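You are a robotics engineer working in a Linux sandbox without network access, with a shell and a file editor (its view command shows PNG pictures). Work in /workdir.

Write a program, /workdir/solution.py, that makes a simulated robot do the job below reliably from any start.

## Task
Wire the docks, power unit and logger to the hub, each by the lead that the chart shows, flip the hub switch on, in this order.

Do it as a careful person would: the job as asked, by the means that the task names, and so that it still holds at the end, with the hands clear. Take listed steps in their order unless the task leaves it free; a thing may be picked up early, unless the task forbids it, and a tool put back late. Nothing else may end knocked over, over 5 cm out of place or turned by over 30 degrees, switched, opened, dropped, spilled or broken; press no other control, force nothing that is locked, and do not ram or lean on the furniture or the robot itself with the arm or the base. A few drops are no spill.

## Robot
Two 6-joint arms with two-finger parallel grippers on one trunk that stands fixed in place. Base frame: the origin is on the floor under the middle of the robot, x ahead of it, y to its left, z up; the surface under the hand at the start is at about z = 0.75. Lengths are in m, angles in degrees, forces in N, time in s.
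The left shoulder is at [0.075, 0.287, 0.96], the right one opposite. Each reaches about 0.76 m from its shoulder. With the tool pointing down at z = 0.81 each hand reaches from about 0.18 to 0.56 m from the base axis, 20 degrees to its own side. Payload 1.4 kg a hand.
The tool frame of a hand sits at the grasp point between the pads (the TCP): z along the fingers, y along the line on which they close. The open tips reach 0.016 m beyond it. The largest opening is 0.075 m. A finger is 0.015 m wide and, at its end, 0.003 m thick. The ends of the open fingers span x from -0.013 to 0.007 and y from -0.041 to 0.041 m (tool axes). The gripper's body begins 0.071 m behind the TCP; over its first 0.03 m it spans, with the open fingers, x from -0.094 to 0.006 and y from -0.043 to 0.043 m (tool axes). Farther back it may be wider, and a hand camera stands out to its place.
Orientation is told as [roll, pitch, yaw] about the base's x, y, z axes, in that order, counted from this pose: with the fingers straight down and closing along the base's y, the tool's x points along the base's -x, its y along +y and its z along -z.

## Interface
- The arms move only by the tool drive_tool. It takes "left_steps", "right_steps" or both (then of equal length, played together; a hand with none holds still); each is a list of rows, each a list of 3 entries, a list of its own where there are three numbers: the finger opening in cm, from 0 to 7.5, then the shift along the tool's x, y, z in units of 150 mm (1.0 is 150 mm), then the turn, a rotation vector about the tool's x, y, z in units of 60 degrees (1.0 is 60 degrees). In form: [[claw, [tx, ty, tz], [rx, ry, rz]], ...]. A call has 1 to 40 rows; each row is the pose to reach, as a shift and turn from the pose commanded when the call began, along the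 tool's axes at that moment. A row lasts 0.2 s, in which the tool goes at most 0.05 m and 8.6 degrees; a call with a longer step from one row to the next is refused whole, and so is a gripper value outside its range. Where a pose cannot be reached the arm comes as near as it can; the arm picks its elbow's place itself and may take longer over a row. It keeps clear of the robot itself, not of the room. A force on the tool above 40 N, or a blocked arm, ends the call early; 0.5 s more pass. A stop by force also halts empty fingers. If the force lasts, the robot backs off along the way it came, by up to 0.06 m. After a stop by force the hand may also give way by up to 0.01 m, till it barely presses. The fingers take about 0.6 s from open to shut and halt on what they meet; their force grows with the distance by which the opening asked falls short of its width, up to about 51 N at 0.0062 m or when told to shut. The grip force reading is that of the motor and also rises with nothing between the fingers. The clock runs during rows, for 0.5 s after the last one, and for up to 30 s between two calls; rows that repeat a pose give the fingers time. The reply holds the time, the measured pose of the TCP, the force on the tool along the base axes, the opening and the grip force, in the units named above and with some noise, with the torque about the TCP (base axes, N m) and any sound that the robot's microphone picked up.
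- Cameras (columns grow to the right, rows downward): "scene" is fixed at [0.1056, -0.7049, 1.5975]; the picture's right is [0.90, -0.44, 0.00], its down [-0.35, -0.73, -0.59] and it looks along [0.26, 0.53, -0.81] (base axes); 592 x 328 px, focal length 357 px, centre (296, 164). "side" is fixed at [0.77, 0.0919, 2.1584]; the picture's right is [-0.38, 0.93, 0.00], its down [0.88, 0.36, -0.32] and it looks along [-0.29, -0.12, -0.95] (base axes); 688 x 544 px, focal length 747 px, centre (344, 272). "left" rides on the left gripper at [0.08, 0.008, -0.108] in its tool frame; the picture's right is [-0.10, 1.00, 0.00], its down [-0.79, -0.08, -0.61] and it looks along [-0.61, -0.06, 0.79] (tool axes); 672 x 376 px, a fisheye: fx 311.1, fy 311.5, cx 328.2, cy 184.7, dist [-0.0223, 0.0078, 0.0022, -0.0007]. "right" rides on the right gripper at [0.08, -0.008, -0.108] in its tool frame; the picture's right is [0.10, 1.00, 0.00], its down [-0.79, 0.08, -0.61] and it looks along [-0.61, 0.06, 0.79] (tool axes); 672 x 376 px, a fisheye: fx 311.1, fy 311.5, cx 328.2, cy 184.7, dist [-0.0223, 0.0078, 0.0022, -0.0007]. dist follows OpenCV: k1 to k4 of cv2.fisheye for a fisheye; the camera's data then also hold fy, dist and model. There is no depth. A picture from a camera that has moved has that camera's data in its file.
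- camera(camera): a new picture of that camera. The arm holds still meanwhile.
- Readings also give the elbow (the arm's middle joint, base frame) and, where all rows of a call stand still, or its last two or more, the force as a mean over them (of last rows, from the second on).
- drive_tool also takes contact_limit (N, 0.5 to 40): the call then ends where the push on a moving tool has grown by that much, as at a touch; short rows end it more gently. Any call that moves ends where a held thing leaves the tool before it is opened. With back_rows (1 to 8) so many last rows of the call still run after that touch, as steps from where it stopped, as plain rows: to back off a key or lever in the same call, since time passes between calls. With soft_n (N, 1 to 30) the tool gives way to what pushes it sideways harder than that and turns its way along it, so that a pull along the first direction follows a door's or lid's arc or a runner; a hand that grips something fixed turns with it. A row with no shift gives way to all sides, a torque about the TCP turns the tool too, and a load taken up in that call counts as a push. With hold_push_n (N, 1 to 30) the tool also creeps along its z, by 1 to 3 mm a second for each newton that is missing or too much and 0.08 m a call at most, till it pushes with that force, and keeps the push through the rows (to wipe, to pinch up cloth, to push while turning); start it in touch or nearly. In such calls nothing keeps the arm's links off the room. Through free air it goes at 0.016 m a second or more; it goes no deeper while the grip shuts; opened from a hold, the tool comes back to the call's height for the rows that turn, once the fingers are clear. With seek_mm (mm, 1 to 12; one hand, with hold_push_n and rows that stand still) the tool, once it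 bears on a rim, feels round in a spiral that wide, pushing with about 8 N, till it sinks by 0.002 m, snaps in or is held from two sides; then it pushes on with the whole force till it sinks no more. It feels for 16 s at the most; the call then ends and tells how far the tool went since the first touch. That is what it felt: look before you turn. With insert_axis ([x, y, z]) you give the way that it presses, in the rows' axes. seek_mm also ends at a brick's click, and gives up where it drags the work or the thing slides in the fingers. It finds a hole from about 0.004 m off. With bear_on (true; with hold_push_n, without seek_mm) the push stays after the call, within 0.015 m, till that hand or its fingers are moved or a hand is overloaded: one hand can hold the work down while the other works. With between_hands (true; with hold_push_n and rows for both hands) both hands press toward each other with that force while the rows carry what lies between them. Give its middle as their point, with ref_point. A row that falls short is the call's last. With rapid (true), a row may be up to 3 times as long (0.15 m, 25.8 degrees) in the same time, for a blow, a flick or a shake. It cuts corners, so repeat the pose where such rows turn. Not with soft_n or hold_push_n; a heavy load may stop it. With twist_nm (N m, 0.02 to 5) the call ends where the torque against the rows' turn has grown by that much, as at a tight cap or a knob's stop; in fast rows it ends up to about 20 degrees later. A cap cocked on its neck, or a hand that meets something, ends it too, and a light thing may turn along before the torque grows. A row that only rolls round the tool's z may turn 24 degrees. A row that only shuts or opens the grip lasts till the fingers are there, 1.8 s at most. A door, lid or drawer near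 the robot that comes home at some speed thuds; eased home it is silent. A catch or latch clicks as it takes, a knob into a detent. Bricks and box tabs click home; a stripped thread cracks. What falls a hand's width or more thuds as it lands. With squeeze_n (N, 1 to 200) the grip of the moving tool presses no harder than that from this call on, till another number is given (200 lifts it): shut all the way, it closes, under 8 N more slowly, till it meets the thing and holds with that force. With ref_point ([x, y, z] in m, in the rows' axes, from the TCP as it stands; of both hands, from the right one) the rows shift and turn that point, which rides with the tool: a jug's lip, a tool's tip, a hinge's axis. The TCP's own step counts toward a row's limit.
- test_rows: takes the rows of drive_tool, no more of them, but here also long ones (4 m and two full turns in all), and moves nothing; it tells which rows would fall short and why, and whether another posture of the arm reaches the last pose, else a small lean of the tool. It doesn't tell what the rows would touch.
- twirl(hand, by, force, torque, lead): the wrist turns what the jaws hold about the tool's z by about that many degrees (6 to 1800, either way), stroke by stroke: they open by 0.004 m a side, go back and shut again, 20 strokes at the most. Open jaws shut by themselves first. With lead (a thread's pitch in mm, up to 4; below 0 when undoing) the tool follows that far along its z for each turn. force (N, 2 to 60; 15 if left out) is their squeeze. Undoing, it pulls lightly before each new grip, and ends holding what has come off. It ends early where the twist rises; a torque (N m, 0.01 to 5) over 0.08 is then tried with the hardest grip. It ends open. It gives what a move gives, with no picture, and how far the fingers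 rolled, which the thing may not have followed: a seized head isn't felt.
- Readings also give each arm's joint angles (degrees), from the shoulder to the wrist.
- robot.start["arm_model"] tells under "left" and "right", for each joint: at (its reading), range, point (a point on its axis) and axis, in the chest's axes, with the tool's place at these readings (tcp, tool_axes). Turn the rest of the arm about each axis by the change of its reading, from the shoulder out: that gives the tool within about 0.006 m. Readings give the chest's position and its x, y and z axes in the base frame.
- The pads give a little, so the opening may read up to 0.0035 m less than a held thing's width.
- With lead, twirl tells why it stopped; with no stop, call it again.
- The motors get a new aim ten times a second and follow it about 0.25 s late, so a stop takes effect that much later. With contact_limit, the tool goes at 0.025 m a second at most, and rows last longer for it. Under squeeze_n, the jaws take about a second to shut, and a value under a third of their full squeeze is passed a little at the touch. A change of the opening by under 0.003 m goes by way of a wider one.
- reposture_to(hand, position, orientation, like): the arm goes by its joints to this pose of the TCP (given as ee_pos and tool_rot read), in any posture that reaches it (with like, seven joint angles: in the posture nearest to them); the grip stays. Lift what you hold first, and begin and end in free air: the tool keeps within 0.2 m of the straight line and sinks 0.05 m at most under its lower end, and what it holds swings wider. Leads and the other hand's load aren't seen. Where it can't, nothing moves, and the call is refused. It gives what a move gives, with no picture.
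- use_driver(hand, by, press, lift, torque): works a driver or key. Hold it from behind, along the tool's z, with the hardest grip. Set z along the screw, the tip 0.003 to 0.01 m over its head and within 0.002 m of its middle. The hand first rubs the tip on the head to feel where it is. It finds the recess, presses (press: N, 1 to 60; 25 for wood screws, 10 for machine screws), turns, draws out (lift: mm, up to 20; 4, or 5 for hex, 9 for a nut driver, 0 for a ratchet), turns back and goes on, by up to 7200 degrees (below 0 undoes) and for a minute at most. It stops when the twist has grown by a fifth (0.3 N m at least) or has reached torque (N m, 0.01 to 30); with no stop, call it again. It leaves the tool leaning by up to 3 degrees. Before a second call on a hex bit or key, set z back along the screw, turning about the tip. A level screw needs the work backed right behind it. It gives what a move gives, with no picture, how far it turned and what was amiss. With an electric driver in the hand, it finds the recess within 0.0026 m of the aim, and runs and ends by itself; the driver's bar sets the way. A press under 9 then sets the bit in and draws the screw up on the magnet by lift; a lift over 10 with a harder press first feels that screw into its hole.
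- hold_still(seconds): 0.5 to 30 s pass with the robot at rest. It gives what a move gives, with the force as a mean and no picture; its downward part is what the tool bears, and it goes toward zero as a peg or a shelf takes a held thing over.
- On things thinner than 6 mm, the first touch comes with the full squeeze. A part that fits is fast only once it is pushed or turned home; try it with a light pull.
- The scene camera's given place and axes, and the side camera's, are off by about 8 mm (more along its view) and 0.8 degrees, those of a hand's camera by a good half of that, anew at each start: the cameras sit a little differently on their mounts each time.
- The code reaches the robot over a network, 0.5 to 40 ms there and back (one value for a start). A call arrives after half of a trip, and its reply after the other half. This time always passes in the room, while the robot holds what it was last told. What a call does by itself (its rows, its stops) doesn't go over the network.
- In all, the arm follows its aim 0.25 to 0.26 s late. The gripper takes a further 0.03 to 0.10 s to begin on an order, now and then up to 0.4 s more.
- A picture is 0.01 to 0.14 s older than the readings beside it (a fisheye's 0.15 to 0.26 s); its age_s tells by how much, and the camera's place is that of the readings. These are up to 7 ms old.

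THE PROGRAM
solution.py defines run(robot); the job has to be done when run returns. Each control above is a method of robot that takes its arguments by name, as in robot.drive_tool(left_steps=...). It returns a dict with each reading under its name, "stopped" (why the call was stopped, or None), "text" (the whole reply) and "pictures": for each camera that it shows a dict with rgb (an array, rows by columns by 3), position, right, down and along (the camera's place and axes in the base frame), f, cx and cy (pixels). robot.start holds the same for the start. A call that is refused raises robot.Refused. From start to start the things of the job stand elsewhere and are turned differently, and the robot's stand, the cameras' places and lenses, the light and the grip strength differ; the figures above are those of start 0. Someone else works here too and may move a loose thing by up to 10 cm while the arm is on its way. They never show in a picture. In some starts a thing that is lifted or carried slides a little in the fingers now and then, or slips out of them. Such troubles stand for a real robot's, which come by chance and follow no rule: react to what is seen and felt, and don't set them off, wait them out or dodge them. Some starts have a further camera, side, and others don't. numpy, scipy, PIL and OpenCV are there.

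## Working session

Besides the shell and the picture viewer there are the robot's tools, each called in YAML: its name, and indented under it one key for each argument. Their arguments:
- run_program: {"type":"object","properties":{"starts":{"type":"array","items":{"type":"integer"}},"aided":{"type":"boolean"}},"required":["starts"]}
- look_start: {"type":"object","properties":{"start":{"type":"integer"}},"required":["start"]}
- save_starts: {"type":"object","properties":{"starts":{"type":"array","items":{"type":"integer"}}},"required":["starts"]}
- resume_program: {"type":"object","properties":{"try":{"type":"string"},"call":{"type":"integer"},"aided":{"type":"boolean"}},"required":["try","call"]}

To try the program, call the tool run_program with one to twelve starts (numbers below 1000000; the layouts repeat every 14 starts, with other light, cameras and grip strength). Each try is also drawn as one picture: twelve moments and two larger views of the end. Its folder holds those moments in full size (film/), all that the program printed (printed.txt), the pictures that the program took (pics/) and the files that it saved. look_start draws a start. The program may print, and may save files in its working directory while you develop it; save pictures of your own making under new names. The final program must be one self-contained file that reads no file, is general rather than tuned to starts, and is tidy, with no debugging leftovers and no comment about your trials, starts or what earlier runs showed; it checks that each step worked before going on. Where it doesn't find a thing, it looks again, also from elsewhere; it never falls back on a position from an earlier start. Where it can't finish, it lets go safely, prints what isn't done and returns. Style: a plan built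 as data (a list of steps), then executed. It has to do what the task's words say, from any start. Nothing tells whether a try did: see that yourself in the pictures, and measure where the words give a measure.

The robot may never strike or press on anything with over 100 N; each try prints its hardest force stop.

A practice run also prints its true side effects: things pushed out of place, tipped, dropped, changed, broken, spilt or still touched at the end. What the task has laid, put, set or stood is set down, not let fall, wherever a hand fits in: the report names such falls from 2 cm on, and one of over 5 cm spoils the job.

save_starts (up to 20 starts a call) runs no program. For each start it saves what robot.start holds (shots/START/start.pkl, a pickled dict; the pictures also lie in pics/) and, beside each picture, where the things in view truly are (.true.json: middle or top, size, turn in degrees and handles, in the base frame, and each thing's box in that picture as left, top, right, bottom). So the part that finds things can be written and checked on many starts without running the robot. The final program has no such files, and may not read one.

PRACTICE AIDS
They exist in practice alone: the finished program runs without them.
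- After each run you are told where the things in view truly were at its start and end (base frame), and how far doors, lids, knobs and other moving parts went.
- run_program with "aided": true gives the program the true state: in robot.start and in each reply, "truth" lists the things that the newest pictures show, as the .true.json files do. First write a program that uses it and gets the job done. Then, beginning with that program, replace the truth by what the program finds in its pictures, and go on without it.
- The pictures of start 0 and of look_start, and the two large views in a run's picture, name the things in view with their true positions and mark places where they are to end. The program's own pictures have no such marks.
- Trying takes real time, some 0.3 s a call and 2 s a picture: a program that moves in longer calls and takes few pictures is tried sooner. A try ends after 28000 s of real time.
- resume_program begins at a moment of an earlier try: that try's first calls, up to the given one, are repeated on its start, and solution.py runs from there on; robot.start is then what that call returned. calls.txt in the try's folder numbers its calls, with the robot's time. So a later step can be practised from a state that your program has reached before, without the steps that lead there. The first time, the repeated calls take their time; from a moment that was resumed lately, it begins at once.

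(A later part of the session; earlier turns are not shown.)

```bash
cd /workdir && cat src/g_job.py src/dbg.py dev/lib.py dev/sh.py dev/pick.py dev/ed.py
```

```text
# ---------------------------------------------------------------- the job

LEARNING_POSES = [(-0.09, 0.06, 0.18, 0, 12), (-0.04, 0.12, 0.13, -20, 10), (-0.05, 0.1, 0.1, 0, 30),
                  (-0.03, 0.05, 0.09, -40, 35), (0, 0.1, 0.1, -70, 25), (-0.02, 0.05, 0.1, 20, 35),
                  (-0.12, 0.05, 0.12, -10, 15)]
SURVEY = np.array([[-0.16, y, 0] for y in (0, 0.2, -0.2, 0.38, -0.38)] + [[0.03, y, 0] for y in (0, 0.25, -0.25)])
PAD_GIVE = 0.001


def from_above(sights):
    return -6 * sights[:, 2]


def pinched(plug, pose, gap):
    """Where the pads bring a plug that was at this pose in the hand, and which of its axes they close along."""
    misfit = np.abs(gap + PAD_GIVE - plug.size)
    if misfit.min() > 0.0018:
        raise Trouble(f"the fingers are {1000 * gap:.1f} mm apart, which is no side of the plug")
    side, along = misfit.argmin(), unit(pose.z * [1, 0, 1])
    across = np.copysign(1, pose.R[1, side]) * Y
    return Pose.from_axes(pose @ MIDDLE * [1, 0, 1] + BODY / 2 * along, np.cross(across, along) if side else across, along), side


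class Job:
    """The steps of the plan. seated holds, for each socket that is done, its load and the plug's pose."""

    def __init__(self, robot):
        self.rig, self.planner = Rig(robot), None
        self.arms, self.seated, self.trailing = self.rig.arms, {}, {}

    def calibrate(self):
        """Lets each hand find the devices from many sides, which tells where the hand truly is."""
        for arm in self.arms.values():
            arm.rest()
        for hand, arm in self.arms.items():
            side, pictures = SIDE[hand], []
            arm.model.terms[18:21] = arm.other.model.terms[18:21]
            for x, y, z, yaw, lean in LEARNING_POSES:
                arm.travel(Pose([x, side * y, z], tool_axes(side * yaw, lean)))
                pictures.append(arm.look())
                note(hand, pictures[-1].quality, tw(pictures[-1].pose.minus(pictures[-1].guess)))  #D
            for y in (0.05, 0.3):
                arm.travel(arm.viewpoint(np.array([-0.16, side * y, 0]), 0.3, from_above, alone=True)[1])
                pictures.append(arm.look())
            if len(arm.model.sightings) < 4:
                raise Trouble(f"the {hand} camera did not find the devices")
            arm.model.learn_tips(pictures, arm.gap)
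            note(hand, len(arm.model.sightings), mm(arm.model.terms[:3]), np.degrees(arm.model.terms[3:12]).round(1), mm(arm.model.terms[18:21]))  #D
            arm.opening = 0.025
            arm.rest()
        self.planner = Planner(self.rig)

    def look_at(self, target, distance, liking):
        options = [(*arm.viewpoint(target, distance, liking, alone=True), arm) for arm in self.arms.values()]
        _, tool, arm = min(options, key=lambda option: option[0] + 0.5 * option[2].resting)
        if tool is None:
            raise Trouble("no hand can get a view of that place")
        arm.other.rest()
        arm.travel(tool)
        return arm.look()

    def find(self, load):
        """Looks for the loose plug, first where it is expected; returns its pose and two pictures of it."""
        expected, rejected = self.trailing.get(load.colour, SURVEY[0]), [[9, 9, 9]]

        def allowed(spots):
            near = load.anchor is None or norm(spots - load.anchor) < CORD + 0.04
            return (near & (np.abs(spots[..., 0] + 0.06) < 0.27) & (np.abs(spots[..., 1]) < 0.62)
                    & (box_distance(spots, self.rig.boxes[self.rig.boxes[:, 5] > 0.01]) > 0.002)
                    & (ball_distance(spots[..., :2], np.array(rejected)[:, :2], 0.015) > 0))

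        for spot in [expected, *sorted(SURVEY, key=lambda spot: norm(spot - expected))]:
            above = self.look_at(spot, 0.3, from_above)
            found = search_plugs(load.plug, load.colour, [above], allowed, 3)
            note('search', load.colour, mm(spot), above.quality, [(round(s), mm(p @ MIDDLE).tolist()) for s, p in found])  #D
            for score, pose in found[:2]:
                if score > (8 if load.colour == "white" else 20):
                    pose, pictures = self.inspect(load, pose, above, allowed)
                    if pictures:
                        return pose, pictures
                    rejected.append(pose @ MIDDLE)
        raise Trouble(f"the {load.colour} lead's {load.plug.name} plug was not found")

    def inspect(self, load, pose, above, allowed):
        """Takes a close look at what may be the plug. Returns its pose, and two pictures if it is."""
        ray, pictures = unit(pose @ MIDDLE - above.pose.p), [above]
        kinds = (USB_A, USB_C) if load.plug in (USB_A, USB_C) else (load.plug,)
        pose = pose.shifted(ray * max((pose @ MIDDLE)[2] - 0.015, 0) / max(-ray[2], 0.3))

        def framed(picture):
            return picture.sees(picture.project(pose @ (1.3 * load.plug.corners)), norm(pose.p - picture.pose.p)).mean() > 0.9

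        def aslant(sights):
            apart = sum(np.minimum(degrees_between(sights, pose.p - picture.pose.p), 42) / 12 for picture in pictures)
            return apart - 1.5 * np.abs(sights @ pose.z) - np.maximum(sights[:, 1], 0) - 3 * sights[:, 2] * (not pictures)

        def along_ray(spots):
            return allowed(spots) & (norm(np.cross(spots - above.pose.p, ray)) < 0.025)

        for _ in range(3):
            pictures = [picture for picture in pictures if framed(picture)][-1:]
            pictures.append(self.look_at(pose @ MIDDLE, 0.19, aslant))
            starts = [pose] + [pose for _, pose in search_plugs(load.plug, load.colour, pictures, along_ray, 1)]
            views = [View(picture, load.colour, starts[-1] @ MIDDLE) for picture in pictures]
            fits = [(*fit_plug(plug, views, start, [0.002, 0.002, 0.002, 8, 8, 15], resting(plug), 12, 150), plug)
                    for plug in kinds for start in (*starts, starts[-1] @ END_FOR_END)]
            pose, _, plug = max(fits, key=lambda fit: fit[1])
            agreement = np.array([view.agreement(plug, pose) for view in views])
            note('inspect', plug.name, desc(pose), [round(f[1]) for f in fits], agreement.round(2).tolist(), pictures[-1].quality)  #D
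            show('inspect', views, plug, pose, starts[-1])  #D
            if agreement[-1, 1] < 0.25 and framed(pictures[-1]):
                break
            if sum(map(framed, pictures)) == 2:
                return pose, pictures if plug is load.plug and agreement[:, 1].min() > 0.25 else None
        return pose, None

    def pick(self, load):
        plug = load.plug
        pose, pictures = self.find(load)
        if load.anchor is None:
            self.trailing[load.colour] = np.array([-0.14, np.copysign(0.2, -pose.z[1]), 0])
        for _ in range(5):
            move = self.planner.plan(load, pose, pictures=pictures)
            arm, tool = move["arm"], move["tool"]
            if tool.p[0] > -0.2 or arm.can_reach(tool.backed([STAND_OFF, 0.03, 0])):
                break
        arm.other.rest()
        arm.opening, grip = move["opening"], pose.inv() @ tool
        arm.travel(tool.backed(STAND_OFF))
        views = [View(picture, load.colour, pose @ MIDDLE, slack=slack)
                 for picture, slack in zip([*pictures, arm.look()], (0.0015, 0.001, 0.0003))]
        pose = fit_plug(plug, views, pose, [0.0015, 0.0015, 0.0015, 4, 4, 8], resting(plug))[0]
        note('pregrasp', desc(pose), np.round(views[-1].agreement(plug, pose), 2), 'grip slant', degrees_between(grip.z, Z).round(), mm(grip @ PAD), mm(arm.opening))  #D
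        show('pregrasp', views, plug, pose, pose)  #D
        if views[-1].agreement(plug, pose)[1] < 0.25:
            raise Trouble(f"the {load.colour} plug is no longer where it was")
        tool = above_table(pose @ grip, arm.opening)
        arm.settle(tool.backed(0.015), 0.0015, tries=3)
        arm.settle(tool.backed(0.004), 0.0015, 0.5, tries=1)
        if (tool @ FINGERTIP)[2] < 0.008:
            arm.drive([arm.pressing(tool.backed(-0.002), FINGERTIP, -force * Z) + arm.sag for force in (0, 1, 2)])
        else:
            arm.settle(tool, shake=0.5, tries=1)
        note('at grasp', tw(arm.pose.minus(tool)))  #D
        gap = arm.grip(0)
        note('gap', mm(gap))  #D
        load.pose, arm.load = pinched(plug, tool.inv() @ pose, gap)[0], load
        arm.slide(tool.backed(STAND_OFF))

    def measure(self, arm):
        """Finds how the plug sits in the hand, by both hands' cameras, and returns their pictures."""
        load, pictures = arm.load, [arm.look(), arm.other.look()]
        guess, side = pinched(load.plug, load.pose, arm.gap)
        views = [View(picture, load.colour, guess @ MIDDLE, pictures[0].tool, slack)
                 for picture, slack in zip(pictures, (0.0003, 0.001))]
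        loose, fits = np.arange(3) != side, []
        for scale in (1, 3, 3):
            spread = np.concatenate([np.where(loose, 0.0015 * scale, 0.0004), np.where(loose, 1.5, 6 * scale)])
            fits.append(fit_plug(load.plug, views, guess, spread))
        pose = max(fits, key=lambda fit: fit[1])[0]
        agreement = np.array([view.agreement(load.plug, pose) for view in views])
        note('measure', arm.hand, mm(arm.gap), mm(pose @ MIDDLE - load.pose @ MIDDLE), np.degrees(pose.minus(load.pose)[3:]).round(1), 'slant', degrees_between(pose.z, Z).round(), [round(f[1]) for f in fits], agreement.round(2).tolist(), [p.quality for p in pictures], *[mm(p.pose.p - p.guess.p) for p in pictures])  #D
        show('measure', views, load.plug, pose, guess)  #D
        load.pose = pose
        return pictures

    def hand_over(self, giver, step):
        load, taker, grips = giver.load, giver.other, step["grips"]
        plug, width = load.plug, float(grip_gap(load.plug, grips[0]))
        tool = step["place"] @ load.pose.inv()
        if giver.risk(giver.model.joints(tool)) > 1 + giver.risk(giver.model.joints(tool), alone=True):
            taker.rest()
        giver.travel(tool)
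        taker.opening = width + PLAY
        taker.travel((giver.pose @ load.pose @ grips[step["station"]]).backed(STAND_OFF))
        own, seen = self.measure(giver)
        pose = own.tool @ load.pose
        views = [View(picture, load.colour, pose @ MIDDLE, slack=slack) for picture, slack in ((own, 0.001), (seen, 0.0001))]
        pose = fit_plug(plug, views, pose, [0.001, 0.001, 0.001, 1, 1, 1])[0]
        costs = squeeze(hands_apart(plug, load.pose.inv(), grips)) + step["onward"]
        note('handover', costs.round(1), step['station'])  #D
        if not costs.min() < 25:
            raise Trouble("there is no room on the plug for the other hand")
        grip = grips[costs.argmin()]
        tool = taker.pose @ seen.tool.inv() @ pose @ grip
        taker.settle(tool.backed(0.025), 0.0012, tries=3)
        taker.settle(tool, 0.001, 0.5, tries=2)
        glance(self.rig, 'meet')  #D
        taken = pinched(plug, grip.inv(), taker.grip(0))[0]
        note('taken', mm(taker.gap), tw(taker.pose.minus(tool)))  #D
        leaving = giver.pose.backed(STAND_OFF)
        load.pose, giver.load, taker.load = taken, None, load
        giver.grip(giver.gap + PLAY)
        giver.slide(leaving)

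    def insert(self, arm, seat):
        load, watcher = arm.load, arm.other
        plug, length = load.plug, load.plug.tip[2]

        def tool_at(height, carried):
            return seat.shifted((length + height) * Z) @ carried.inv()

        def sideways(sights):
            return 4 * np.minimum(np.abs(sights @ arm.pose.y), 0.8) - 4 * np.maximum(-sights[:, 2] - 0.6, 0)

        if max(arm.risk(q) - arm.risk(q, alone=True) for q in arm.model.joints(tool_at(np.array([[0.05], [0]]), load.pose))) > 1:
            watcher.rest()
        arm.travel(tool_at(0.045, load.pose))
        arm.settle(tool_at(0.012, load.pose), tries=1)
        cost, tool = watcher.viewpoint(seat.p + (length + 0.01) * Z, 0.21, sideways, alone=False)
        note('watch', round(cost, 1))  #D
        if tool is None:
            raise Trouble("the other hand cannot get a view of the socket")
        watcher.travel(tool)
        glance(self.rig, 'hover')  #D
        for attempt in range(8):
            before = load.pose
            own = self.measure(arm)[0]
            carried = arm.pose.inv() @ own.tool @ load.pose
            point = carried @ plug.tip
            if before.angle_to(load.pose) > 5 and attempt < 2:
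                arm.settle(tool_at(0.012, carried), point=point, tries=1)
                continue
            arm.settle(tool_at(0.003, carried), 0.0007, point=point)
            way = [arm.pressing(tool_at(-depth, carried), point, -force * Z) + arm.sag
                   for depth, force in ((0, 0), (0.002, 0), (0.003, 1), (0.004, 2), (0.005, 4), (0.006, 6))]
            said = arm.drive(way)
            depth = seat.p[2] - (arm.pose @ point)[2]
            note('press', mm(arm.pose @ point - seat.p), 'snap' in said, arm.reading('force'))  #D
            if depth > 0.0035 or "snap" in said:
                for force in (10, 14, 18):
                    if "snap" not in said:
                        said += arm.drive([arm.pressing(tool_at(-length, carried), point, -force * Z) + arm.sag] * 2)
                        note('home', force, mm(arm.pose @ point - seat.p), 'snap' in said, arm.reading('force'))  #D
                if "snap" in said:
                    return self.let_go(arm, seat)
            arm.drive([way[1], way[0]])
            arm.settle(tool_at(0.008, carried), point=point, tries=1)
        raise Trouble(f"the {load.colour} plug did not go into the socket {load.socket}")

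    def let_go(self, arm, seat):
        load, rig = arm.load, self.rig
        arm.drive([arm.q + arm.sag] * 2)
        leaving, arm.load = arm.pose.backed(STAND_OFF), None
        arm.grip(arm.gap + 0.01)
        arm.slide(leaving)
        self.seated[load.socket] = load, seat
        half = np.append(load.plug.size / 2, 0)
        rig.boxes = np.vstack([rig.boxes, [*seat.p - half, *seat @ CORD_END + half]])
        rig.paints = rig.paints + [[load.colour]]
        rig.cords = np.vstack([rig.cords, seat @ CORD_END + np.outer([0.01, 0.03], Z)])
        show('seated', [View(arm.look(), load.colour, seat.p)], load.plug, seat, seat)  #D
        glance(self.rig, 'done')  #D

    def lay_down(self, arm):
        """Sets the plug down on the table in front of the hub."""
        load, count = arm.load, 3000
        tools = Pose(RANDOM.uniform([-0.16, -0.3, 0], [-0.08, 0.3, 0], (count, 3)),
                     tool_axes(RANDOM.uniform(-180, 180, count), RANDOM.uniform(-35, 50, count)))
        tools = above_table(tools.shifted((0.003 - (tools @ load.pose @ load.plug.corners)[..., 2].min(1))[:, None] * Z), arm.gap)
        plugs = tools @ load.pose
        toward = 0 if load.anchor is None else dot(plugs.z, unit(load.anchor - plugs.p))
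        costs = (self.planner.hold_cost_near(arm, tools, arm.gap + PLAY) + load.strain(plugs.shifted(0.04 * Z))
                 + 3 * np.abs(plugs.z[:, 2]) + 2 * toward + 5 * norm(tools.p - arm.pose.p))
        tool = tools[costs.argmin()]
        arm.other.rest()
        arm.travel(tool.backed(STAND_OFF))
        arm.slide(tool)
        self.trailing[load.colour], arm.load = tool.p * [1, 1, 0], None
        arm.grip(arm.gap + PLAY)
        arm.slide(tool.backed(STAND_OFF))

    @property
    def holder(self):
        return next((arm for arm in self.arms.values() if arm.load), None)

    def get_clear(self, keep):
        """After trouble: frees the hands, and sets the plug down unless it is to be kept."""
        for arm in sorted(self.arms.values(), key=lambda arm: arm.load is not None):
            if arm.load and arm.grip(0) < 0.001:
                arm.load = None
            if not arm.load and arm.opening < 0.02:
                arm.grip(max(arm.gap + PLAY, 0.02))
            ways = Pose.join([arm.pose.backed(0.05), arm.pose.shifted(0.04 * Z)])
            ways = ways[arm.model.room(ways) > 1]
            if len(ways) and arm.risk(arm.q) > 3:
                arm.slide(ways[0])
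        if self.holder and not keep:
            self.lay_down(self.holder)

    def plug_in(self, colour, plug, socket):
        """Brings one end of a lead into its socket, trying again after trouble."""
        anchors = [seat @ CORD_END for load, seat in self.seated.values() if load.colour == colour]
        load, troubles = Load(self.rig, colour, plug, socket, anchors[0] if anchors else None), 0
        for _ in range(24):
            try:
                if self.holder is None:
                    self.pick(load)
                move = self.planner.plan(load, self.holder.pose @ load.pose, self.holder)
                if not move["passes"]:
                    return self.insert(self.holder, move["seat"])
                self.hand_over(self.holder, move["passes"][0])
            except Trouble as trouble:
                note('TROUBLE', trouble)  #D
                glance(self.rig, 'trouble')  #D
                troubles += 1
                self.get_clear(keep=troubles % 2)
                if troubles == 4:
                    break
        raise Trouble(f"the {colour} plug did not get into the socket {socket}")


PLAN = [
    ("calibrate",),
    ("plug_in", "yellow", USB_A, "2"), ("plug_in", "yellow", USB_C, "yellow dock"),
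    ("plug_in", "green", USB_A, "3"), ("plug_in", "green", USB_C, "green dock"),
    ("plug_in", "red", USB_A, "1"), ("plug_in", "red", USB_C, "red dock"),
    ("plug_in", "blue", USB_A, "4"), ("plug_in", "blue", USB_C, "blue dock"),
    ("plug_in", "black", BARREL, "POWER"), ("plug_in", "black", BARREL, "power unit"),
    ("plug_in", "white", USB_B, "DATA"), ("plug_in", "white", USB_B, "logger"),
]


def run(robot):
    job = Job(robot)
    for step, *arguments in PLAN:
        getattr(job, step)(*arguments)


# ---- development aids
import pickle, os, time, glob, traceback
np.set_printoptions(precision=4,suppress=True,linewidth=250)
cv2.setNumThreads(1)
COUNT=[0]; T0=time.time(); GLANCE=[True]; SHOWS=[0]
_call=Rig.call
def _logged(self,name,**a):
    r=_call(self,name,**a); COUNT[0]+=1
    if not isinstance(self.robot,Fake):
        with open('log.pkl','ab') as f: pickle.dump((COUNT[0],name,a,{k:v for k,v in r.items() if k!='pictures' or name=='camera'}),f)
        if name!='camera' and name!='test_rows' and extra(r).strip(' |'): note('   robot:',extra(r)[:300])
    return r
Rig.call=_logged
class Fake:
    Refused=KeyError
    def __init__(s,start): s.start=pickle.load(open(f'/workdir/shots/{start}/start.pkl','rb')) if isinstance(start,int) else start
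    def camera(s,camera): return s.next
def extra(r): return ' | '.join(l for l in r['text'].split('\n') if not l.startswith(('left_','right_','chest','clock','stops so far')) and 'joints allow' not in l)
def mm(v): return np.round(np.asarray(v,float)*1000,1)
def tw(v): return f'{mm(v[:3])}mm {np.round(np.degrees(v[3:]),1)}deg'
def desc(P): return f'{mm(P@MIDDLE)} yaw {np.degrees(np.arctan2(-P.z[0],P.z[1])):.1f} dip {-np.degrees(np.arcsin(P.z[2])):.1f} roll {np.degrees(np.arcsin(P.x[2])):.1f}'
def note(*a):
    with open('notes.txt','a') as f: print(f'[{COUNT[0]} {time.time()-T0:.0f}s]',*[str(x).replace('np.float64','').replace('np.float32','').replace('np.int64','') for x in a],file=f)
def draw_plug(im,pic,cam,plug,pose,sc=1,off=(0,0),col=(0,255,255)):
    eye=pose.inv()@cam.p
    for (a,b,n1,n2),cr in zip(plug.edges,plug.crease):
        f1,f2=(eye-a)@n1>0,(eye-a)@n2>0
        if f1!=f2 or (f1 and cr):
            px=(pic.project(pose@np.array([a,b]),cam)-off+.5)*sc-.5
            cv2.line(im,*[tuple(np.rint(p*8).astype(int).tolist()) for p in px],col,1,cv2.LINE_AA,3)
def crop_plug(pic,cam,plug,pose,half=55,sc=2,raw=False):
    c=np.rint(pic.project(pose@MIDDLE,cam)).astype(int).clip(-50,750); off=c-half
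    im=cv2.warpAffine(pic.rgb[...,::-1],np.float32([[sc,0,(-off[0]+.5)*sc-.5],[0,sc,(-off[1]+.5)*sc-.5]]),(2*half*sc,)*2,flags=cv2.INTER_CUBIC)
    if not raw: draw_plug(im,pic,cam,plug,pose,sc,off,(255,0,255))
    return im
_vinit=View.__init__
def _vi(self,picture,colour,place,origin=Pose(),slack=0.0007):
    _vinit(self,picture,colour,place,origin,slack); self.args=(colour,place,(np.array(origin.p),np.array(origin.R)),slack)
View.__init__=_vi
_pinit=Picture.__init__
def _pi(self,data): _pinit(self,data); self.data={k:v for k,v in data.items()}
Picture.__init__=_pi
def show(name,views,plug,pose,guess):
    os.makedirs('show',exist_ok=True); SHOWS[0]+=1; P=lambda p:(np.array(p.p),np.array(p.R))
    pickle.dump(([(v.picture.data,P(v.picture.pose),v.picture.depth.astype(np.float16),v.picture.behind[v.args[0]],v.args) for v in views],plug.name,P(pose),P(guess)),open(f'show/{COUNT[0]:04d}_{SHOWS[0]:03d}_{name}.pkl','wb'))
    im=np.hstack([crop_plug(v.picture,v.camera,plug,pose) for v in views])
    cv2.putText(im,f'{COUNT[0]} {name}',(2,12),0,0.45,(255,255,255),1); cv2.imwrite(f'show/{COUNT[0]:04d}_{SHOWS[0]:03d}_{name}.png',im)
def glance(rig,name):
    if not GLANCE[0]: return
    os.makedirs('glance',exist_ok=True)
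    im=rig.call('camera',camera='scene')['pictures']['scene']['rgb'][...,::-1].copy()
    cv2.putText(im,f'{COUNT[0]} {name}',(2,12),0,0.45,(0,255,255),1); cv2.imwrite(f'glance/{COUNT[0]:04d}_{name}.png',im)
def job_state(job):
    rig=job.rig; P=lambda p:(np.array(p.p),np.array(p.R))
    return dict(arms={h:(a.model.terms,a.model.covariance,[(q,*P(c),w) for q,c,w in a.model.sightings],P(a.model.mount),P(a.aim),a.opening,a.model.tips,a.resting) for h,a in rig.arms.items()},
        boxes=rig.boxes,paints=rig.paints,cords=rig.cords,trailing=job.trailing,readings={k:v for k,v in rig.readings.items() if k not in('pictures','truth')},
        seated={s:(l.colour,l.plug.name,l.anchor,P(seat)) for s,(l,seat) in job.seated.items()})
PLUGS={p.name:p for p in (USB_A,USB_B,USB_C,BARREL)}
def restore(job,name,planner=True):
    d=pickle.load(open(name,'rb')); rig=job.rig
    for h,(t,c,s,mount,aim,op,tips,resting) in d['arms'].items():
        a=rig.arms[h]; a.aim,a.opening,a.resting=Pose(*aim),op,resting
        m=a.model=Calibration(h,Pose(*mount)); m.terms,m.covariance,m.tips=t,c,tips
        m.sightings=[(q,Pose(cp,cR),w) for q,cp,cR,w in s]
    rig.readings.update(d['readings'])
    if planner: job.planner=Planner(rig)
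    rig.boxes,rig.paints,rig.cords,job.trailing=d['boxes'],d['paints'],d['cords'],d['trailing']
    job.seated={s:(Load(rig,c,PLUGS[n],s,an),Pose(*seat)) for s,(c,n,an,seat) in d['seated'].items()}
def develop(robot,first=0,last=99,resume=None):
    job=Job(robot)
    if resume:
        f=glob.glob(f'/workdir/runs/{resume}/state_{first}_*.pkl')[0]; restore(job,f); COUNT[0]=int(f.split('_')[-1][:-4])
    for k,(step,*arguments) in enumerate(PLAN):
        if first<=k<=last:
            note('=====',k,step,*[getattr(a,'name',a) for a in arguments])
            try: getattr(job,step)(*arguments)
            except Exception as e:
                note('FAILED',traceback.format_exc()[-900:] if not isinstance(e,Trouble) else e); print('failed at',k,e); glance(job.rig,'failed')
            if job.holder: break
            job.rig.call('hold_still',seconds=0.5); pickle.dump(job_state(job),open(f'state_{k+1}_{COUNT[0]}.pkl','wb'))
    print('calls',COUNT[0],'time',round(time.time()-T0),'cpu',round(time.process_time()))
_jinit=Job.__init__
def _ji(self,robot):
    if 'left' not in robot.start.get('pictures',{}): robot.start['pictures']=Fake(0).start['pictures']
    _jinit(self,robot)
Job.__init__=_ji
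import glob,sys,pickle
_src=''.join(open(f).read() for f in sorted(glob.glob('/workdir/src/[a-z]_*.py')))+open('/workdir/src/dbg.py').read()
open('/workdir/dev/_all.py','w').write(_src); exec(compile(_src,'/workdir/dev/_all.py','exec'))
def rundir(n,s='*'): return glob.glob(f'/workdir/runs/{n:03d}_start{s}')[0]
def runlog(n,s='*'):
    with open(rundir(n,s)+'/log.pkl','rb') as f:
        while True:
            try: yield pickle.load(f)
            except EOFError: return
def sheet(ims,cols,name='a'):
    H=max(i.shape[0] for i in ims); W=max(i.shape[1] for i in ims)
    ims=[cv2.copyMakeBorder(i,0,H-i.shape[0],0,W-i.shape[1],0) for i in ims]
    while len(ims)%cols: ims.append(np.zeros_like(ims[0]))
    cv2.imwrite('/workdir/view/'+name+'.png',np.vstack([np.hstack(ims[k:k+cols]) for k in range(0,len(ims),cols)]))
def note(*a): print(*a)
def load_show(f):
    vs,name,pose,guess=pickle.load(open(f,'rb')); views=[]
    for data,pp,depth,behind,(colour,place,origin,slack) in vs:
        p=Picture(data); p.pose=Pose(*pp); p.depth=depth.astype(np.float32); p.behind[colour]=behind
        views.append(View(p,colour,place,Pose(*origin),slack))
    return views,PLUGS[name],Pose(*pose),Pose(*guess)
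# sh.py rundir kind from to : montage of show/glance/pics
import sys,glob,cv2,numpy as np,os,pickle
d=glob.glob('/workdir/runs/'+sys.argv[1])[0]; kind=sys.argv[2]; lo,hi=(int(sys.argv[3]),int(sys.argv[4])) if len(sys.argv)>4 else (0,9999)
pat=sys.argv[5] if len(sys.argv)>5 else ''
ims=[]
if kind=='pics':
    with open(d+'/log.pkl','rb') as f:
        while True:
            try: n,name,a,r=pickle.load(f)
            except EOFError: break
            if name=='camera' and lo<=n<=hi and pat in a['camera']:
                im=r['pictures'][a['camera']]['rgb'][...,::-1].copy(); cv2.putText(im,f"{n} {a['camera']}",(2,14),0,0.5,(0,255,255),1); ims.append(im)
else: ims=[cv2.imread(f) for f in sorted(glob.glob(f'{d}/{kind}/*{pat}*.png')) if lo<=int(os.path.basename(f)[:4])<=hi]
W=1780 if kind=='glance' else 1350; rows=[[]]
for im in ims:
    if sum(i.shape[1] for i in rows[-1])+im.shape[1]>W: rows.append([])
    rows[-1].append(im)
out=[]
for r in rows:
    H=max(i.shape[0] for i in r); r=np.hstack([cv2.copyMakeBorder(i,0,H-i.shape[0],0,0,0) for i in r]); out.append(cv2.copyMakeBorder(r,0,2,0,W-r.shape[1],0))
cv2.imwrite('/workdir/view/a.png',np.vstack(out)); print(len(ims))
import sys,glob,cv2,numpy as np
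# pick.py run n n n ... : show images by call number
ims=[cv2.imread(f) for n in sys.argv[2:] for f in sorted(glob.glob(f'/workdir/runs/{sys.argv[1]}/show/{int(n):04d}_*.png'))]
W=1320; rows=[[]]
for im in ims:
    if sum(i.shape[1] for i in rows[-1])+im.shape[1]>W: rows.append([])
    rows[-1].append(im)
cv2.imwrite('/workdir/view/a.png',np.vstack([cv2.copyMakeBorder(np.hstack(r),0,2,0,W-sum(i.shape[1] for i in r),0) for r in rows]))
def sub(f,a,b):
    f='/workdir/src/'+f; s=open(f).read(); assert s.count(a)==1,(f,a,s.count(a)); open(f,'w').write(s.replace(a,b))
def between(f,a,b,new):
    f='/workdir/src/'+f; s=open(f).read(); assert s.count(a)==1,(f,a,s.count(a)); i=s.index(a); j=s.index(b,i+1) if b else len(s); open(f,'w').write(s[:i]+new+s[j:])
```

View /workdir/start0/pics/000_side.png

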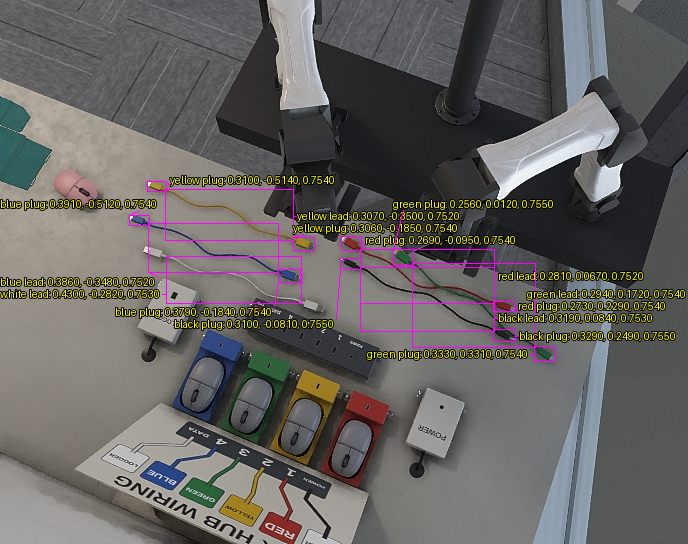

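```bash
cd /workdir && cp -r src bak/src_1 && for s in 0 3 5; do echo "--- $s"; grep -v "travel\|settle\|search\|inspect\|watch\|at grasp\|tips\|handover" runs/024_start$s/notes.txt | awk '/===== 1/{p=1} p' | cut -c1-150 | head -70; done
```

```text
--- 0
[41 84s] ===== 1 plug_in yellow USB-A 2
[45 94s] plan right 1 5.8 start 0.7 seat 0.1 4 ('right', ((-90), (3), (-1.0)), ((45), (0), (-23.0)), (0.0), (2.4), (0.6))
[47 100s] pregrasp [-182.2  -94.7    5. ] yaw 1.6 dip -1.8 roll 0.4 [0.97 0.64] grip slant 90.0 [-0.1  2.7 -0.9] 31.0
[51 105s] gap 15.0
[52 107s] plan right 1 5.5 start 0.6 seat 0.1 1 ('right', ((0), 0, (-13.0)), ((45), (0), (-23.0)), (0.0), (2.1), (0.6))
[56 123s] measure right 14.7 [-0.3  0.3 -1.1] [-1.8  1.9 -0. ] slant 88.0 [381, 379, 380] [[0.97, 0.64], [1.03, 0.59]] [(84, 0.91), (0, 0.0)] [-0.2  0
[61 135s] taken 8.3 [ 0.5 -0.1  0.1]mm [-0.   0.2  0.1]deg
[63 139s] plan left 0 0.7 start 0.6 seat 0.1 0
[69 166s] measure left 8.0 [-2.   0.4 -0.5] [ 1.9 -0.4 -0.1] slant 45.0 [111, 111, 112] [[0.25, 0.51], [0.52, 0.77]] [(78, 0.61), (48, 0.75)] [ 0.2 -0
[72 179s] press [-1.2 -1.1 -4.8] False [0.8, -0.7, 4.7]
[73 181s] home 10 [-2.4 -2.  -8.6] False [-0.4, -0.6, 9.5]
[74 182s]    robot: heard: snap
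[74 182s] home 14 [ -4.3  -2.2 -14.8] True [-1.2, -0.4, 13.7]
[80 190s] ===== 2 plug_in yellow USB-C yellow dock
[86 207s] plan right 0 3.4 start 1.6 seat 1.8 0
[89 213s] pregrasp [-113.2 -148.2   11.2] yaw 93.9 dip 14.4 roll -75.0 [0.87 0.61] grip slant 58.0 [  0.   0. -23.] 24.3
[93 223s] gap 6.9
[94 225s] plan right 0 2.1 start 0.4 seat 1.8 0
[100 251s] measure right 6.9 [-0.1 -0.1  1.6] [-0.2  5.9  1.7] slant 64.0 [90, 91, 90] [[-0.34, 0.68], [0.65, 0.63]] [(38, 0.58), (42, 0.7)] [ 1.3 -0.
[103 264s] measure right 6.9 [ 1.8 -0.1  1. ] [-0.1  2.4 -0.2] slant 66.0 [77, 79, 79] [[-0.76, 0.67], [0.58, 0.64]] [(29, 0.58), (43, 0.7)] [ 1.3 -0.
[108 285s] press [-0.6  1.1 -3.6] False [-0.8, 0.4, 6.9]
[109 288s]    robot: stops so far: 1 | stopped in row 2 (right hand): the arm was blocked; the commanded pose is now the measured one
[109 288s] SHORT stops so far: 1 | stopped in row 2 (right hand): the arm was blocked; the commanded pose is now the measured one
[109 288s] TROUBLE the right arm did not get there: stopped in row 2 (right hand): the arm was blocked; the commanded pose is now the measured one
[111 290s]    robot: stops so far: 1
[112 292s]    robot: stops so far: 1
[113 294s]    robot: stops so far: 1
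[113 296s] plan right 2 9.3 start 0.9 seat 0.1 14 ('right', ((0), 0, (-13.0)), ((123), (3), (1.0)), (0.0), (1.3), (0.7)) ('left', ((123), (3), (1.0)),
[114 304s]    robot: stops so far: 1
[115 310s]    robot: stops so far: 1
[117 316s] measure right 6.9 [-2.2  0.  -2.9] [ -0.1 -10.6   0.8] slant 56.0 [90, 94, 94] [[0.06, 0.66], [0.74, 0.53]] [(75, 0.74), (75, 0.61)] [0.4 0
[118 324s]    robot: stops so far: 1
[119 328s]    robot: stops so far: 1
[120 333s]    robot: stops so far: 1
[121 336s]    robot: stops so far: 1
[123 340s]    robot: stops so far: 1
[123 340s] taken 12.4 [-0.6 -0.  -0.4]mm [-0.   0.4  0.3]deg
[124 342s]    robot: stops so far: 1
[125 345s]    robot: stops so far: 1
[125 345s] plan left 1 4.7 start 1.2 seat 0.1 1 ('left', ((0), 0, (-13.0)), ((45), (2), (-23.0)), (0.0), (0.9), (0.6))
[126 350s]    robot: stops so far: 1
[127 354s]    robot: stops so far: 1
[128 361s]    robot: stops so far: 1
[130 367s] measure left 12.2 [-0.8 -0.1  0.1] [-0.9  0.1  1.8] slant 123.0 [113, 113, 113] [[0.1, 0.63], [0.92, 0.55]] [(36, 0.62), (99, 0.84)] [0.1 0
[131 376s]    robot: stops so far: 1
[132 380s]    robot: stops so far: 1
[133 384s]    robot: stops so far: 1
[134 389s]    robot: stops so far: 1
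[135 394s]    robot: stops so far: 1
[137 398s]    robot: stops so far: 1
[137 398s] taken 7.1 [-4.6 -0.  -1.4]mm [-0.2  1.1  0.3]deg
[138 400s]    robot: stops so far: 1
[139 403s]    robot: stops so far: 1
[139 404s] plan right 0 0.7 start 0.6 seat 0.1 0
[140 416s]    robot: stops so far: 1
[141 423s]    robot: stops so far: 1
[142 428s]    robot: stops so far: 1
[143 437s]    robot: stops so far: 1
[146 445s] measure right 6.9 [-1.4  0.3  2.7] [ 1.2  3.2 -1.4] slant 48.0 [88, 70, 75] [[0.11, 0.51], [1.52, 0.62]] [(52, 0.62), (43, 0.69)] [-0.3  0.
[147 452s]    robot: stops so far: 1
[148 456s]    robot: stops so far: 1
[149 460s]    robot: stops so far: 1
[150 464s]    robot: stops so far: 1
[151 468s]    robot: stops so far: 1
[151 468s] press [-1.4 -2.4 -4.1] False [1.1, 0.6, 6.9]
[152 471s]    robot: stops so far: 1
[152 471s] home 10 [-2.4 -2.4 -5.8] False [-0.9, -0.8, 11.0]
[153 473s]    robot: stops so far: 2 | stopped in row 2 (right hand): the arm was blocked; the commanded pose is now the measured one
[153 473s] SHORT stops so far: 2 | stopped in row 2 (right hand): the arm was blocked; the commanded pose is now the measured one
[153 473s] TROUBLE the right arm did not get there: stopped in row 2 (right hand): the arm was blocked; the commanded pose is now the measured one
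--- 3
[41 84s] ===== 1 plug_in yellow USB-A 2
[47 100s] plan left 1 8.6 start 3.6 seat 0.1 14 ('left', ((123), (1), (-3.0)), ((45), (0), (-27.0)), (0.0), (1.7), (1.3))
[48 105s] plan left 1 8.1 start 2.4 seat 0.2 10 ('left', ((90), (1), (3.0)), ((35), (3), (-27.0)), (0.0), (1.5), (1.9))
[49 107s] plan left 1 8.6 start 2.9 seat 0.2 13 ('left', ((90), (1), (3.0)), ((35), (3), (-27.0)), (0.0), (1.5), (1.9))
[50 109s] plan left 1 8.3 start 2.6 seat 0.2 11 ('left', ((90), (1), (3.0)), ((35), (3), (-27.0)), (0.0), (1.5), (1.9))
[51 111s] plan left 1 8.3 start 2.6 seat 0.2 12 ('left', ((90), (1), (3.0)), ((35), (3), (-27.0)), (0.0), (1.5), (1.9))
[55 120s] pregrasp [-254.1  -21.1    9.2] yaw 3.3 dip -1.0 roll -25.6 [0.78 0.55] grip slant 90.0 [-2.5  3.5  3.2] 32.4
[59 125s] gap 15.3
[60 127s] plan left 1 6.1 start 1.0 seat 0.2 7 ('left', ((0), 0, (-13.0)), ((35), (3), (-25.0)), (0.0), (1.5), (1.4))
[64 144s] measure left 14.9 [-0.5  0.   2.7] [ 2.1  0.5 -0.2] slant 91.0 [250, 251, 252] [[0.66, 0.6], [0.95, 0.53]] [(0, 0.0), (33, 0.92)] [0. 0. 0.]
[70 164s] taken 15.5 [0.4 0.6 0.4]mm [ 0.5 -0.  -0.2]deg
[72 169s] plan right 0 1.4 start 1.2 seat 0.2 0
[78 187s] measure right 15.1 [ 3.   0.3 -1.2] [ 0.7 13.  -1.8] slant 48.0 [290, 300, 300] [[1.01, 0.66], [-0.61, 0.56]] [(49, 0.82), (52, 0.6)] [-0.3 
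[81 196s] measure right 15.1 [-2.2 -0.1  1.3] [-1.3 -9.1  1.7] slant 39.0 [290, 291, 291] [[0.85, 0.71], [-0.46, 0.6]] [(54, 0.79), (55, 0.63)] [-0.  
[84 205s] measure right 14.9 [ 1.9  0.  -0.5] [  0.7 -10.3  -1. ] slant 29.0 [301, 304, 304] [[0.89, 0.63], [-0.45, 0.63]] [(52, 0.83), (55, 0.63)] [-
[89 228s] press [-0.1  0.4 -4.6] False [0.8, -0.1, 6.9]
[90 230s] home 10 [-0.9 -0.3 -8.1] False [-0.6, -0.4, 9.6]
[91 232s]    robot: heard: snap
[91 232s] home 14 [ -1.1  -1.3 -12.7] True [0.8, -0.2, 12.3]
[97 240s] ===== 2 plug_in yellow USB-C yellow dock
[102 259s] plan right 1 7.6 start 2.2 seat 0.1 7 ('right', ((123), (1), (-3.0)), ((45), (2), (-27.0)), (0.6), (1.5), (1.2))
[104 265s] pregrasp [-175.8 -136.2    6. ] yaw 159.0 dip 1.5 roll 1.1 [0.35 0.56] grip slant 123.0 [ 0.3  6.5 -3.3] 28.3
[108 276s] gap 12.2
[109 279s] plan right 1 6.4 start 1.1 seat 0.1 3 ('right', ((0), 0, (-13.0)), ((45), (2), (-27.0)), (0.5), (1.5), (1.2))
[113 290s] measure right 11.9 [-5.  -0.3 -0. ] [ 2.1 -6.8  1.9] slant 116.0 [107, 110, 112] [[0.25, 0.6], [0.77, 0.58]] [(99, 0.77), (64, 0.65)] [ 0.2
[119 312s] taken 6.7 [ 0.7  0.4 -0.4]mm [ 0.  -0.1  0.4]deg
[121 316s] plan left 0 1.3 start 1.2 seat 0.1 0
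[127 342s] measure left 6.7 [ 6.4 -1.3  5.5] [ 2.4 -0.7 -0. ] slant 44.0 [118, 144, 144] [[0.67, 0.57], [1.06, 0.66]] [(46, 0.51), (52, 0.78)] [-0.6 -
[132 367s] press [-2.5  1.1 -4.7] False [2.3, -1.8, 6.1]
[133 369s] home 10 [-2.8  0.8 -7.7] False [-0.2, -0.2, 8.5]
[134 372s]    robot: heard: snap
[134 372s] home 14 [ -5.6   0.4 -12.5] True [-1.7, 0.8, 13.5]
[140 382s] ===== 3 plug_in green USB-A 3
[144 391s]    robot: left hand out of reach, approached as far as the arm can: row 8 (row 8: the arm would meet the robot's body; short by 0.004 m and
[144 391s] SHORT left hand out of reach, approached as far as the arm can: row 8 (row 8: the arm would meet the robot's body; short by 0.004 m and 2.0
[144 391s] TROUBLE the left arm did not get there: out of reach
[150 406s] plan right 1 7.0 start 1.7 seat 0.8 11 ('right', ((123), (1), (-3.0)), ((45), (2), (-27.0)), (0.0), (1.3), (1.3))
[153 417s] pregrasp [-150.   120.     5.1] yaw -165.1 dip 1.4 roll 0.9 [-0.05  0.52] grip slant 123.0 [ 0.1  6.7 -3.2] 30.9
[158 428s] gap 14.9
[159 432s] plan right 1 6.2 start 1.2 seat 0.8 3 ('right', ((0), 0, (-13.0)), ((45), (2), (-27.0)), (0.0), (1.0), (1.3))
[163 450s] measure right 14.8 [-2.8 -0.3 -0.3] [ 1.3  4.5 -0.4] slant 127.0 [15, 17, 17] [[-0.37, 0.64], [0.21, 0.51]] [(32, 0.68), (45, 0.64)] [-0.6 
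[169 470s] taken 7.9 [ 0.5  0.5 -0.9]mm [ 0.3 -0.2  0.2]deg
[171 475s] plan left 0 1.1 start 0.8 seat 0.3 0
[178 513s] measure left 7.7 [-1.5  0.  -1.2] [0.1 1.7 0.2] slant 47.0 [90, 91, 91] [[3.7, 0.52], [0.18, 0.74]] [(75, 0.56), (52, 0.87)] [-0.3 -0.3 -0.
[183 536s] press [-0.9  0.6 -2.8] False [0.1, -1.5, 5.3]
[187 547s] measure left 7.7 [ 0.4 -0.3  0.9] [0.8 5.  2. ] slant 52.0 [91, 90, 91] [[1.75, 0.5], [0.18, 0.7]] [(76, 0.59), (50, 0.83)] [-0.5  0.1 -1. 
[190 559s] measure left 7.7 [0.7 0.1 0.2] [ 1.  -7.5 -1. ] slant 44.0 [99, 99, 99] [[0.79, 0.59], [0.23, 0.74]] [(70, 0.6), (51, 0.85)] [ 0.  -0.  -0.
[192 569s]    robot: left hand out of reach, approached as far as the arm can: row 6 (row 6: the arm would meet the other arm; short by 0.005 m and 1.
[192 569s] SHORT left hand out of reach, approached as far as the arm can: row 6 (row 6: the arm would meet the other arm; short by 0.005 m and 1.0 de
[192 569s] TROUBLE the left arm did not get there: out of reach
[209 624s] plan left 0 2.3 start 1.3 seat 1.0 0
[211 629s] pregrasp [-168.6   72.6   11.8] yaw -28.1 dip -1.1 roll 58.4 [0.64 0.57] grip slant 58.0 [  1.5   1.1 -23.1] 26.4
[217 655s] gap 18.2
[217 655s] TROUBLE the fingers are 18.2 mm apart, which is no side of the plug
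[229 681s] plan right 1 6.5 start 0.4 seat 0.3 10 ('right', ((-90), (2), (-5.0)), ((45), (3), (-27.0)), (0.7), (1.8), (1.3))
[231 687s] pregrasp [-167.2   74.6   13.3] yaw -25.0 dip -10.3 roll 57.7 [0.34 0.49] grip slant 90.0 [ 0.  0. -5.] 24.7
[236 698s] gap 7.7
[237 701s] plan right 1 6.0 start 0.2 seat 0.3 1 ('right', ((0), 0, (-13.0)), ((45), (3), (-27.0)), (0.7), (1.6), (1.3))
[239 711s]    robot: left hand out of reach, approached as far as the arm can: row 23 (row 23: the arm would meet the robot's body; short by 0.01 m an
[239 711s] SHORT left hand out of reach, approached as far as the arm can: row 23 (row 23: the arm would meet the robot's body; short by 0.01 m and 2.
[239 711s] TROUBLE the left arm did not get there: out of reach
[246 729s] FAILED the green plug did not get into the socket 3
[248 731s] ===== 4 plug_in green USB-C green dock
[258 756s] plan left 1 5.5 start 0.8 seat 0.1 2 ('left', ((123), (1), (-1.0)), ((45), (0), (-27.0)), (0.0), (1.4), (1.2))
[261 764s] pregrasp [-110.2   11.2   11.3] yaw 4.7 dip -3.8 roll -9.7 [0.29 0.44] grip slant 123.0 [-0.4  2.3 -0.8] 28.1
[266 772s] gap 7.9
[267 776s] plan left 1 5.7 start 0.5 seat 0.1 5 ('left', ((0), 0, (-13.0)), ((45), (2), (-27.0)), (0.8), (1.2), (1.2))
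[271 789s] measure left 7.9 [-4.9  0.  -0.4] [0.1 3.3 0.4] slant 126.0 [79, 83, 83] [[-0.02, 0.48], [0.81, 0.49]] [(38, 0.53), (38, 0.9)] [ 0.2 -0.2 -
[275 799s] taken 7.7 [ 0.2 -0.7 -0.2]mm [ 0.  -0.3 -0.1]deg
[277 803s] plan right 0 1.3 start 1.2 seat 0.1 0
--- 5
[41 89s] ===== 1 plug_in yellow USB-A 2
[45 99s] plan right 1 5.6 start 0.7 seat 0.4 4 ('right', ((-90), (3), (-1.0)), ((45), (0), (-23.0)), (0.0), (1.9), (0.6))
[47 104s] pregrasp [-190.9  -44.5    5.3] yaw -9.1 dip -0.9 roll -2.2 [0.97 0.63] grip slant 90.0 [-0.1  2.5 -1. ] 31.0
[51 111s] gap 14.9
[52 113s] plan right 1 5.6 start 0.6 seat 0.4 2 ('right', ((0), 0, (-13.0)), ((45), (0), (-23.0)), (0.0), (2.0), (0.6))
[56 130s] measure right 14.9 [-2.   0.3  3.8] [-0.1 -3.2  0.6] slant 93.0 [304, 309, 308] [[1.0, 0.61], [0.05, 0.39]] [(86, 0.92), (0, 0.0)] [-0.1  0.
[61 142s] taken 8.3 [ 0.5 -0.1  1.7]mm [-0.3  0.2  0.4]deg
[63 145s] plan left 0 1.2 start 0.8 seat 0.4 0
[69 174s] measure left 7.9 [-1.   0.1 -2.6] [ 0.6  4.6 -0.4] slant 50.0 [40, 40, 41] [[-0.34, 0.44], [-0.16, 0.77]] [(36, 0.3), (38, 0.88)] [0. 0. 0.]
[74 196s] press [ 0.2 -1.1 -5.9] False [-3.2, 3.4, 6.3]
[75 197s]    robot: heard: snap
[75 197s] home 10 [ -0.9  -1.6 -10.9] True [-0.4, 0.9, 8.1]
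[81 207s] ===== 2 plug_in yellow USB-C yellow dock
[82 215s]    robot: the left forearm leant on something, up to 9 N
[94 249s] FAILED    ~~~~~~~~~~~~~~~~~^^^^^^^^^^^^
  File "solution.py", line 1565, in plug_in
    self.pick(load)
    ~~~~~~~~~^^^^^^
  File "solution.py", line 1390, in pick
    move = self.planner.plan(load, pose, pictures=pictures)
  File "solution.py", line 1218, in plan
    starts = {hand: self.picks(arm, load, pose, pictures) for hand, arm in arms.items()}
                    ~~~~~~~~~~^^^^^^^^^^^^^^^^^^^^^^^^^^^
  File "solution.py", line 1154, in picks
    costs = costs + (0.015 - plays) / 0.008 + weakness(plug, pose.inv() @ tools) + self.hold_cost_near(arm, tools, openings)
                                              ~~~~~~~~^^^^^^^^^^^^^^^^^^^^^^^^^^
  File "solution.py", line 1051, in weakness
    share = covered.reshape(covered.shape[:-1] + (2, -1)).mean(-1).min(-1)
            ~~~~~~~~~~~~~~~^^^^^^^^^^^^^^^^^^^^^^^^^^^^^^
ValueError: cannot reshape array of size 0 into shape (0,2,newaxis)

[96 258s] ===== 3 plug_in green USB-A 3
[100 270s] plan right 0 3.9 start 2.6 seat 1.3 0
[102 276s] pregrasp [-169.5   87.4    5. ] yaw -177.7 dip -0.8 roll 1.1 [0.76 0.6 ] grip slant 59.0 [ -1.1   5.4 -16.7] 31.8
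[106 283s] gap 14.9
[107 286s] plan right 0 1.7 start 0.3 seat 1.4 0
[113 308s] measure right 14.9 [5.  0.3 0.4] [-1.6 -8.1 -0.2] slant 50.0 [124, 128, 128] [[0.27, 0.62], [1.45, 0.45]] [(36, 0.71), (76, 0.68)] [-0.3 -0
[116 321s] measure right 14.9 [-1.9 -0.2 -1.1] [ 1.9 -2.5  0.7] slant 48.0 [103, 104, 104] [[0.1, 0.7], [1.44, 0.45]] [(60, 0.83), (83, 0.66)] [ 0.  -
[118 331s] press [-0.2  1.2 -4.3] False [0.8, -1.0, 7.5]
[119 333s] home 10 [-0.7 -0.2 -7.5] False [-1.3, -0.3, 9.2]
[120 335s]    robot: heard: snap
[120 335s] home 14 [ -1.   -1.7 -12. ] True [1.2, -0.1, 11.6]
[126 346s] ===== 4 plug_in green USB-C green dock
[135 379s] plan left 1 5.2 start 1.1 seat 0.1 2 ('left', ((123), (1), (1.0)), ((45), (0), (-25.0)), (0.0), (1.2), (0.8))
[138 390s] pregrasp [-105.8   93.5   33.9] yaw 10.9 dip 14.8 roll 27.4 [-0.34  0.48] grip slant 123.0 [ 0.1 -0.1  1. ] 28.1
[142 397s] gap 1.7
[142 397s] TROUBLE the fingers are 1.7 mm apart, which is no side of the plug
[149 413s] plan left 1 5.5 start 0.7 seat 0.1 6 ('left', ((123), (1), (-1.0)), ((45), (0), (-27.0)), (0.0), (1.6), (1.2))
[151 421s] pregrasp [-136.2  177.6   15.7] yaw 9.7 dip -3.5 roll -15.4 [-0.4   0.43] grip slant 123.0 [ 0. -0. -1.] 28.2
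[155 428s] gap 0.0
[155 428s] TROUBLE the fingers are 0.0 mm apart, which is no side of the plug
[162 443s] plan left 1 6.1 start 1.8 seat 0.1 8 ('left', ((123), (1), (3.0)), ((45), (0), (-23.0)), (0.0), (1.7), (0.6))
[164 449s] pregrasp [-128.7  181.1   14.7] yaw 6.3 dip -15.1 roll -39.2 [-0.45  0.42] grip slant 121.0 [0.7 0.6 3. ] 29.8
[168 456s] gap 0.0
[168 456s] TROUBLE the fingers are 0.0 mm apart, which is no side of the plug
[175 472s] plan left 1 5.4 start 0.9 seat 0.1 2 ('left', ((123), (1), (1.0)), ((45), (0), (-25.0)), (0.0), (1.6), (0.8))
[177 478s] pregrasp [-128.7  180.6   11.5] yaw 2.9 dip -7.7 roll -22.8 [-0.27  0.38] grip slant 123.0 [-0.3  0.7  1.1] 28.1
[181 486s] gap 0.0
[181 486s] TROUBLE the fingers are 0.0 mm apart, which is no side of the plug
[184 490s] FAILED the green plug did not get into the socket green dock
```

```bash
cd /workdir && python3 dev/sh.py 024_start3 pics 77 84
```

```text
6
```

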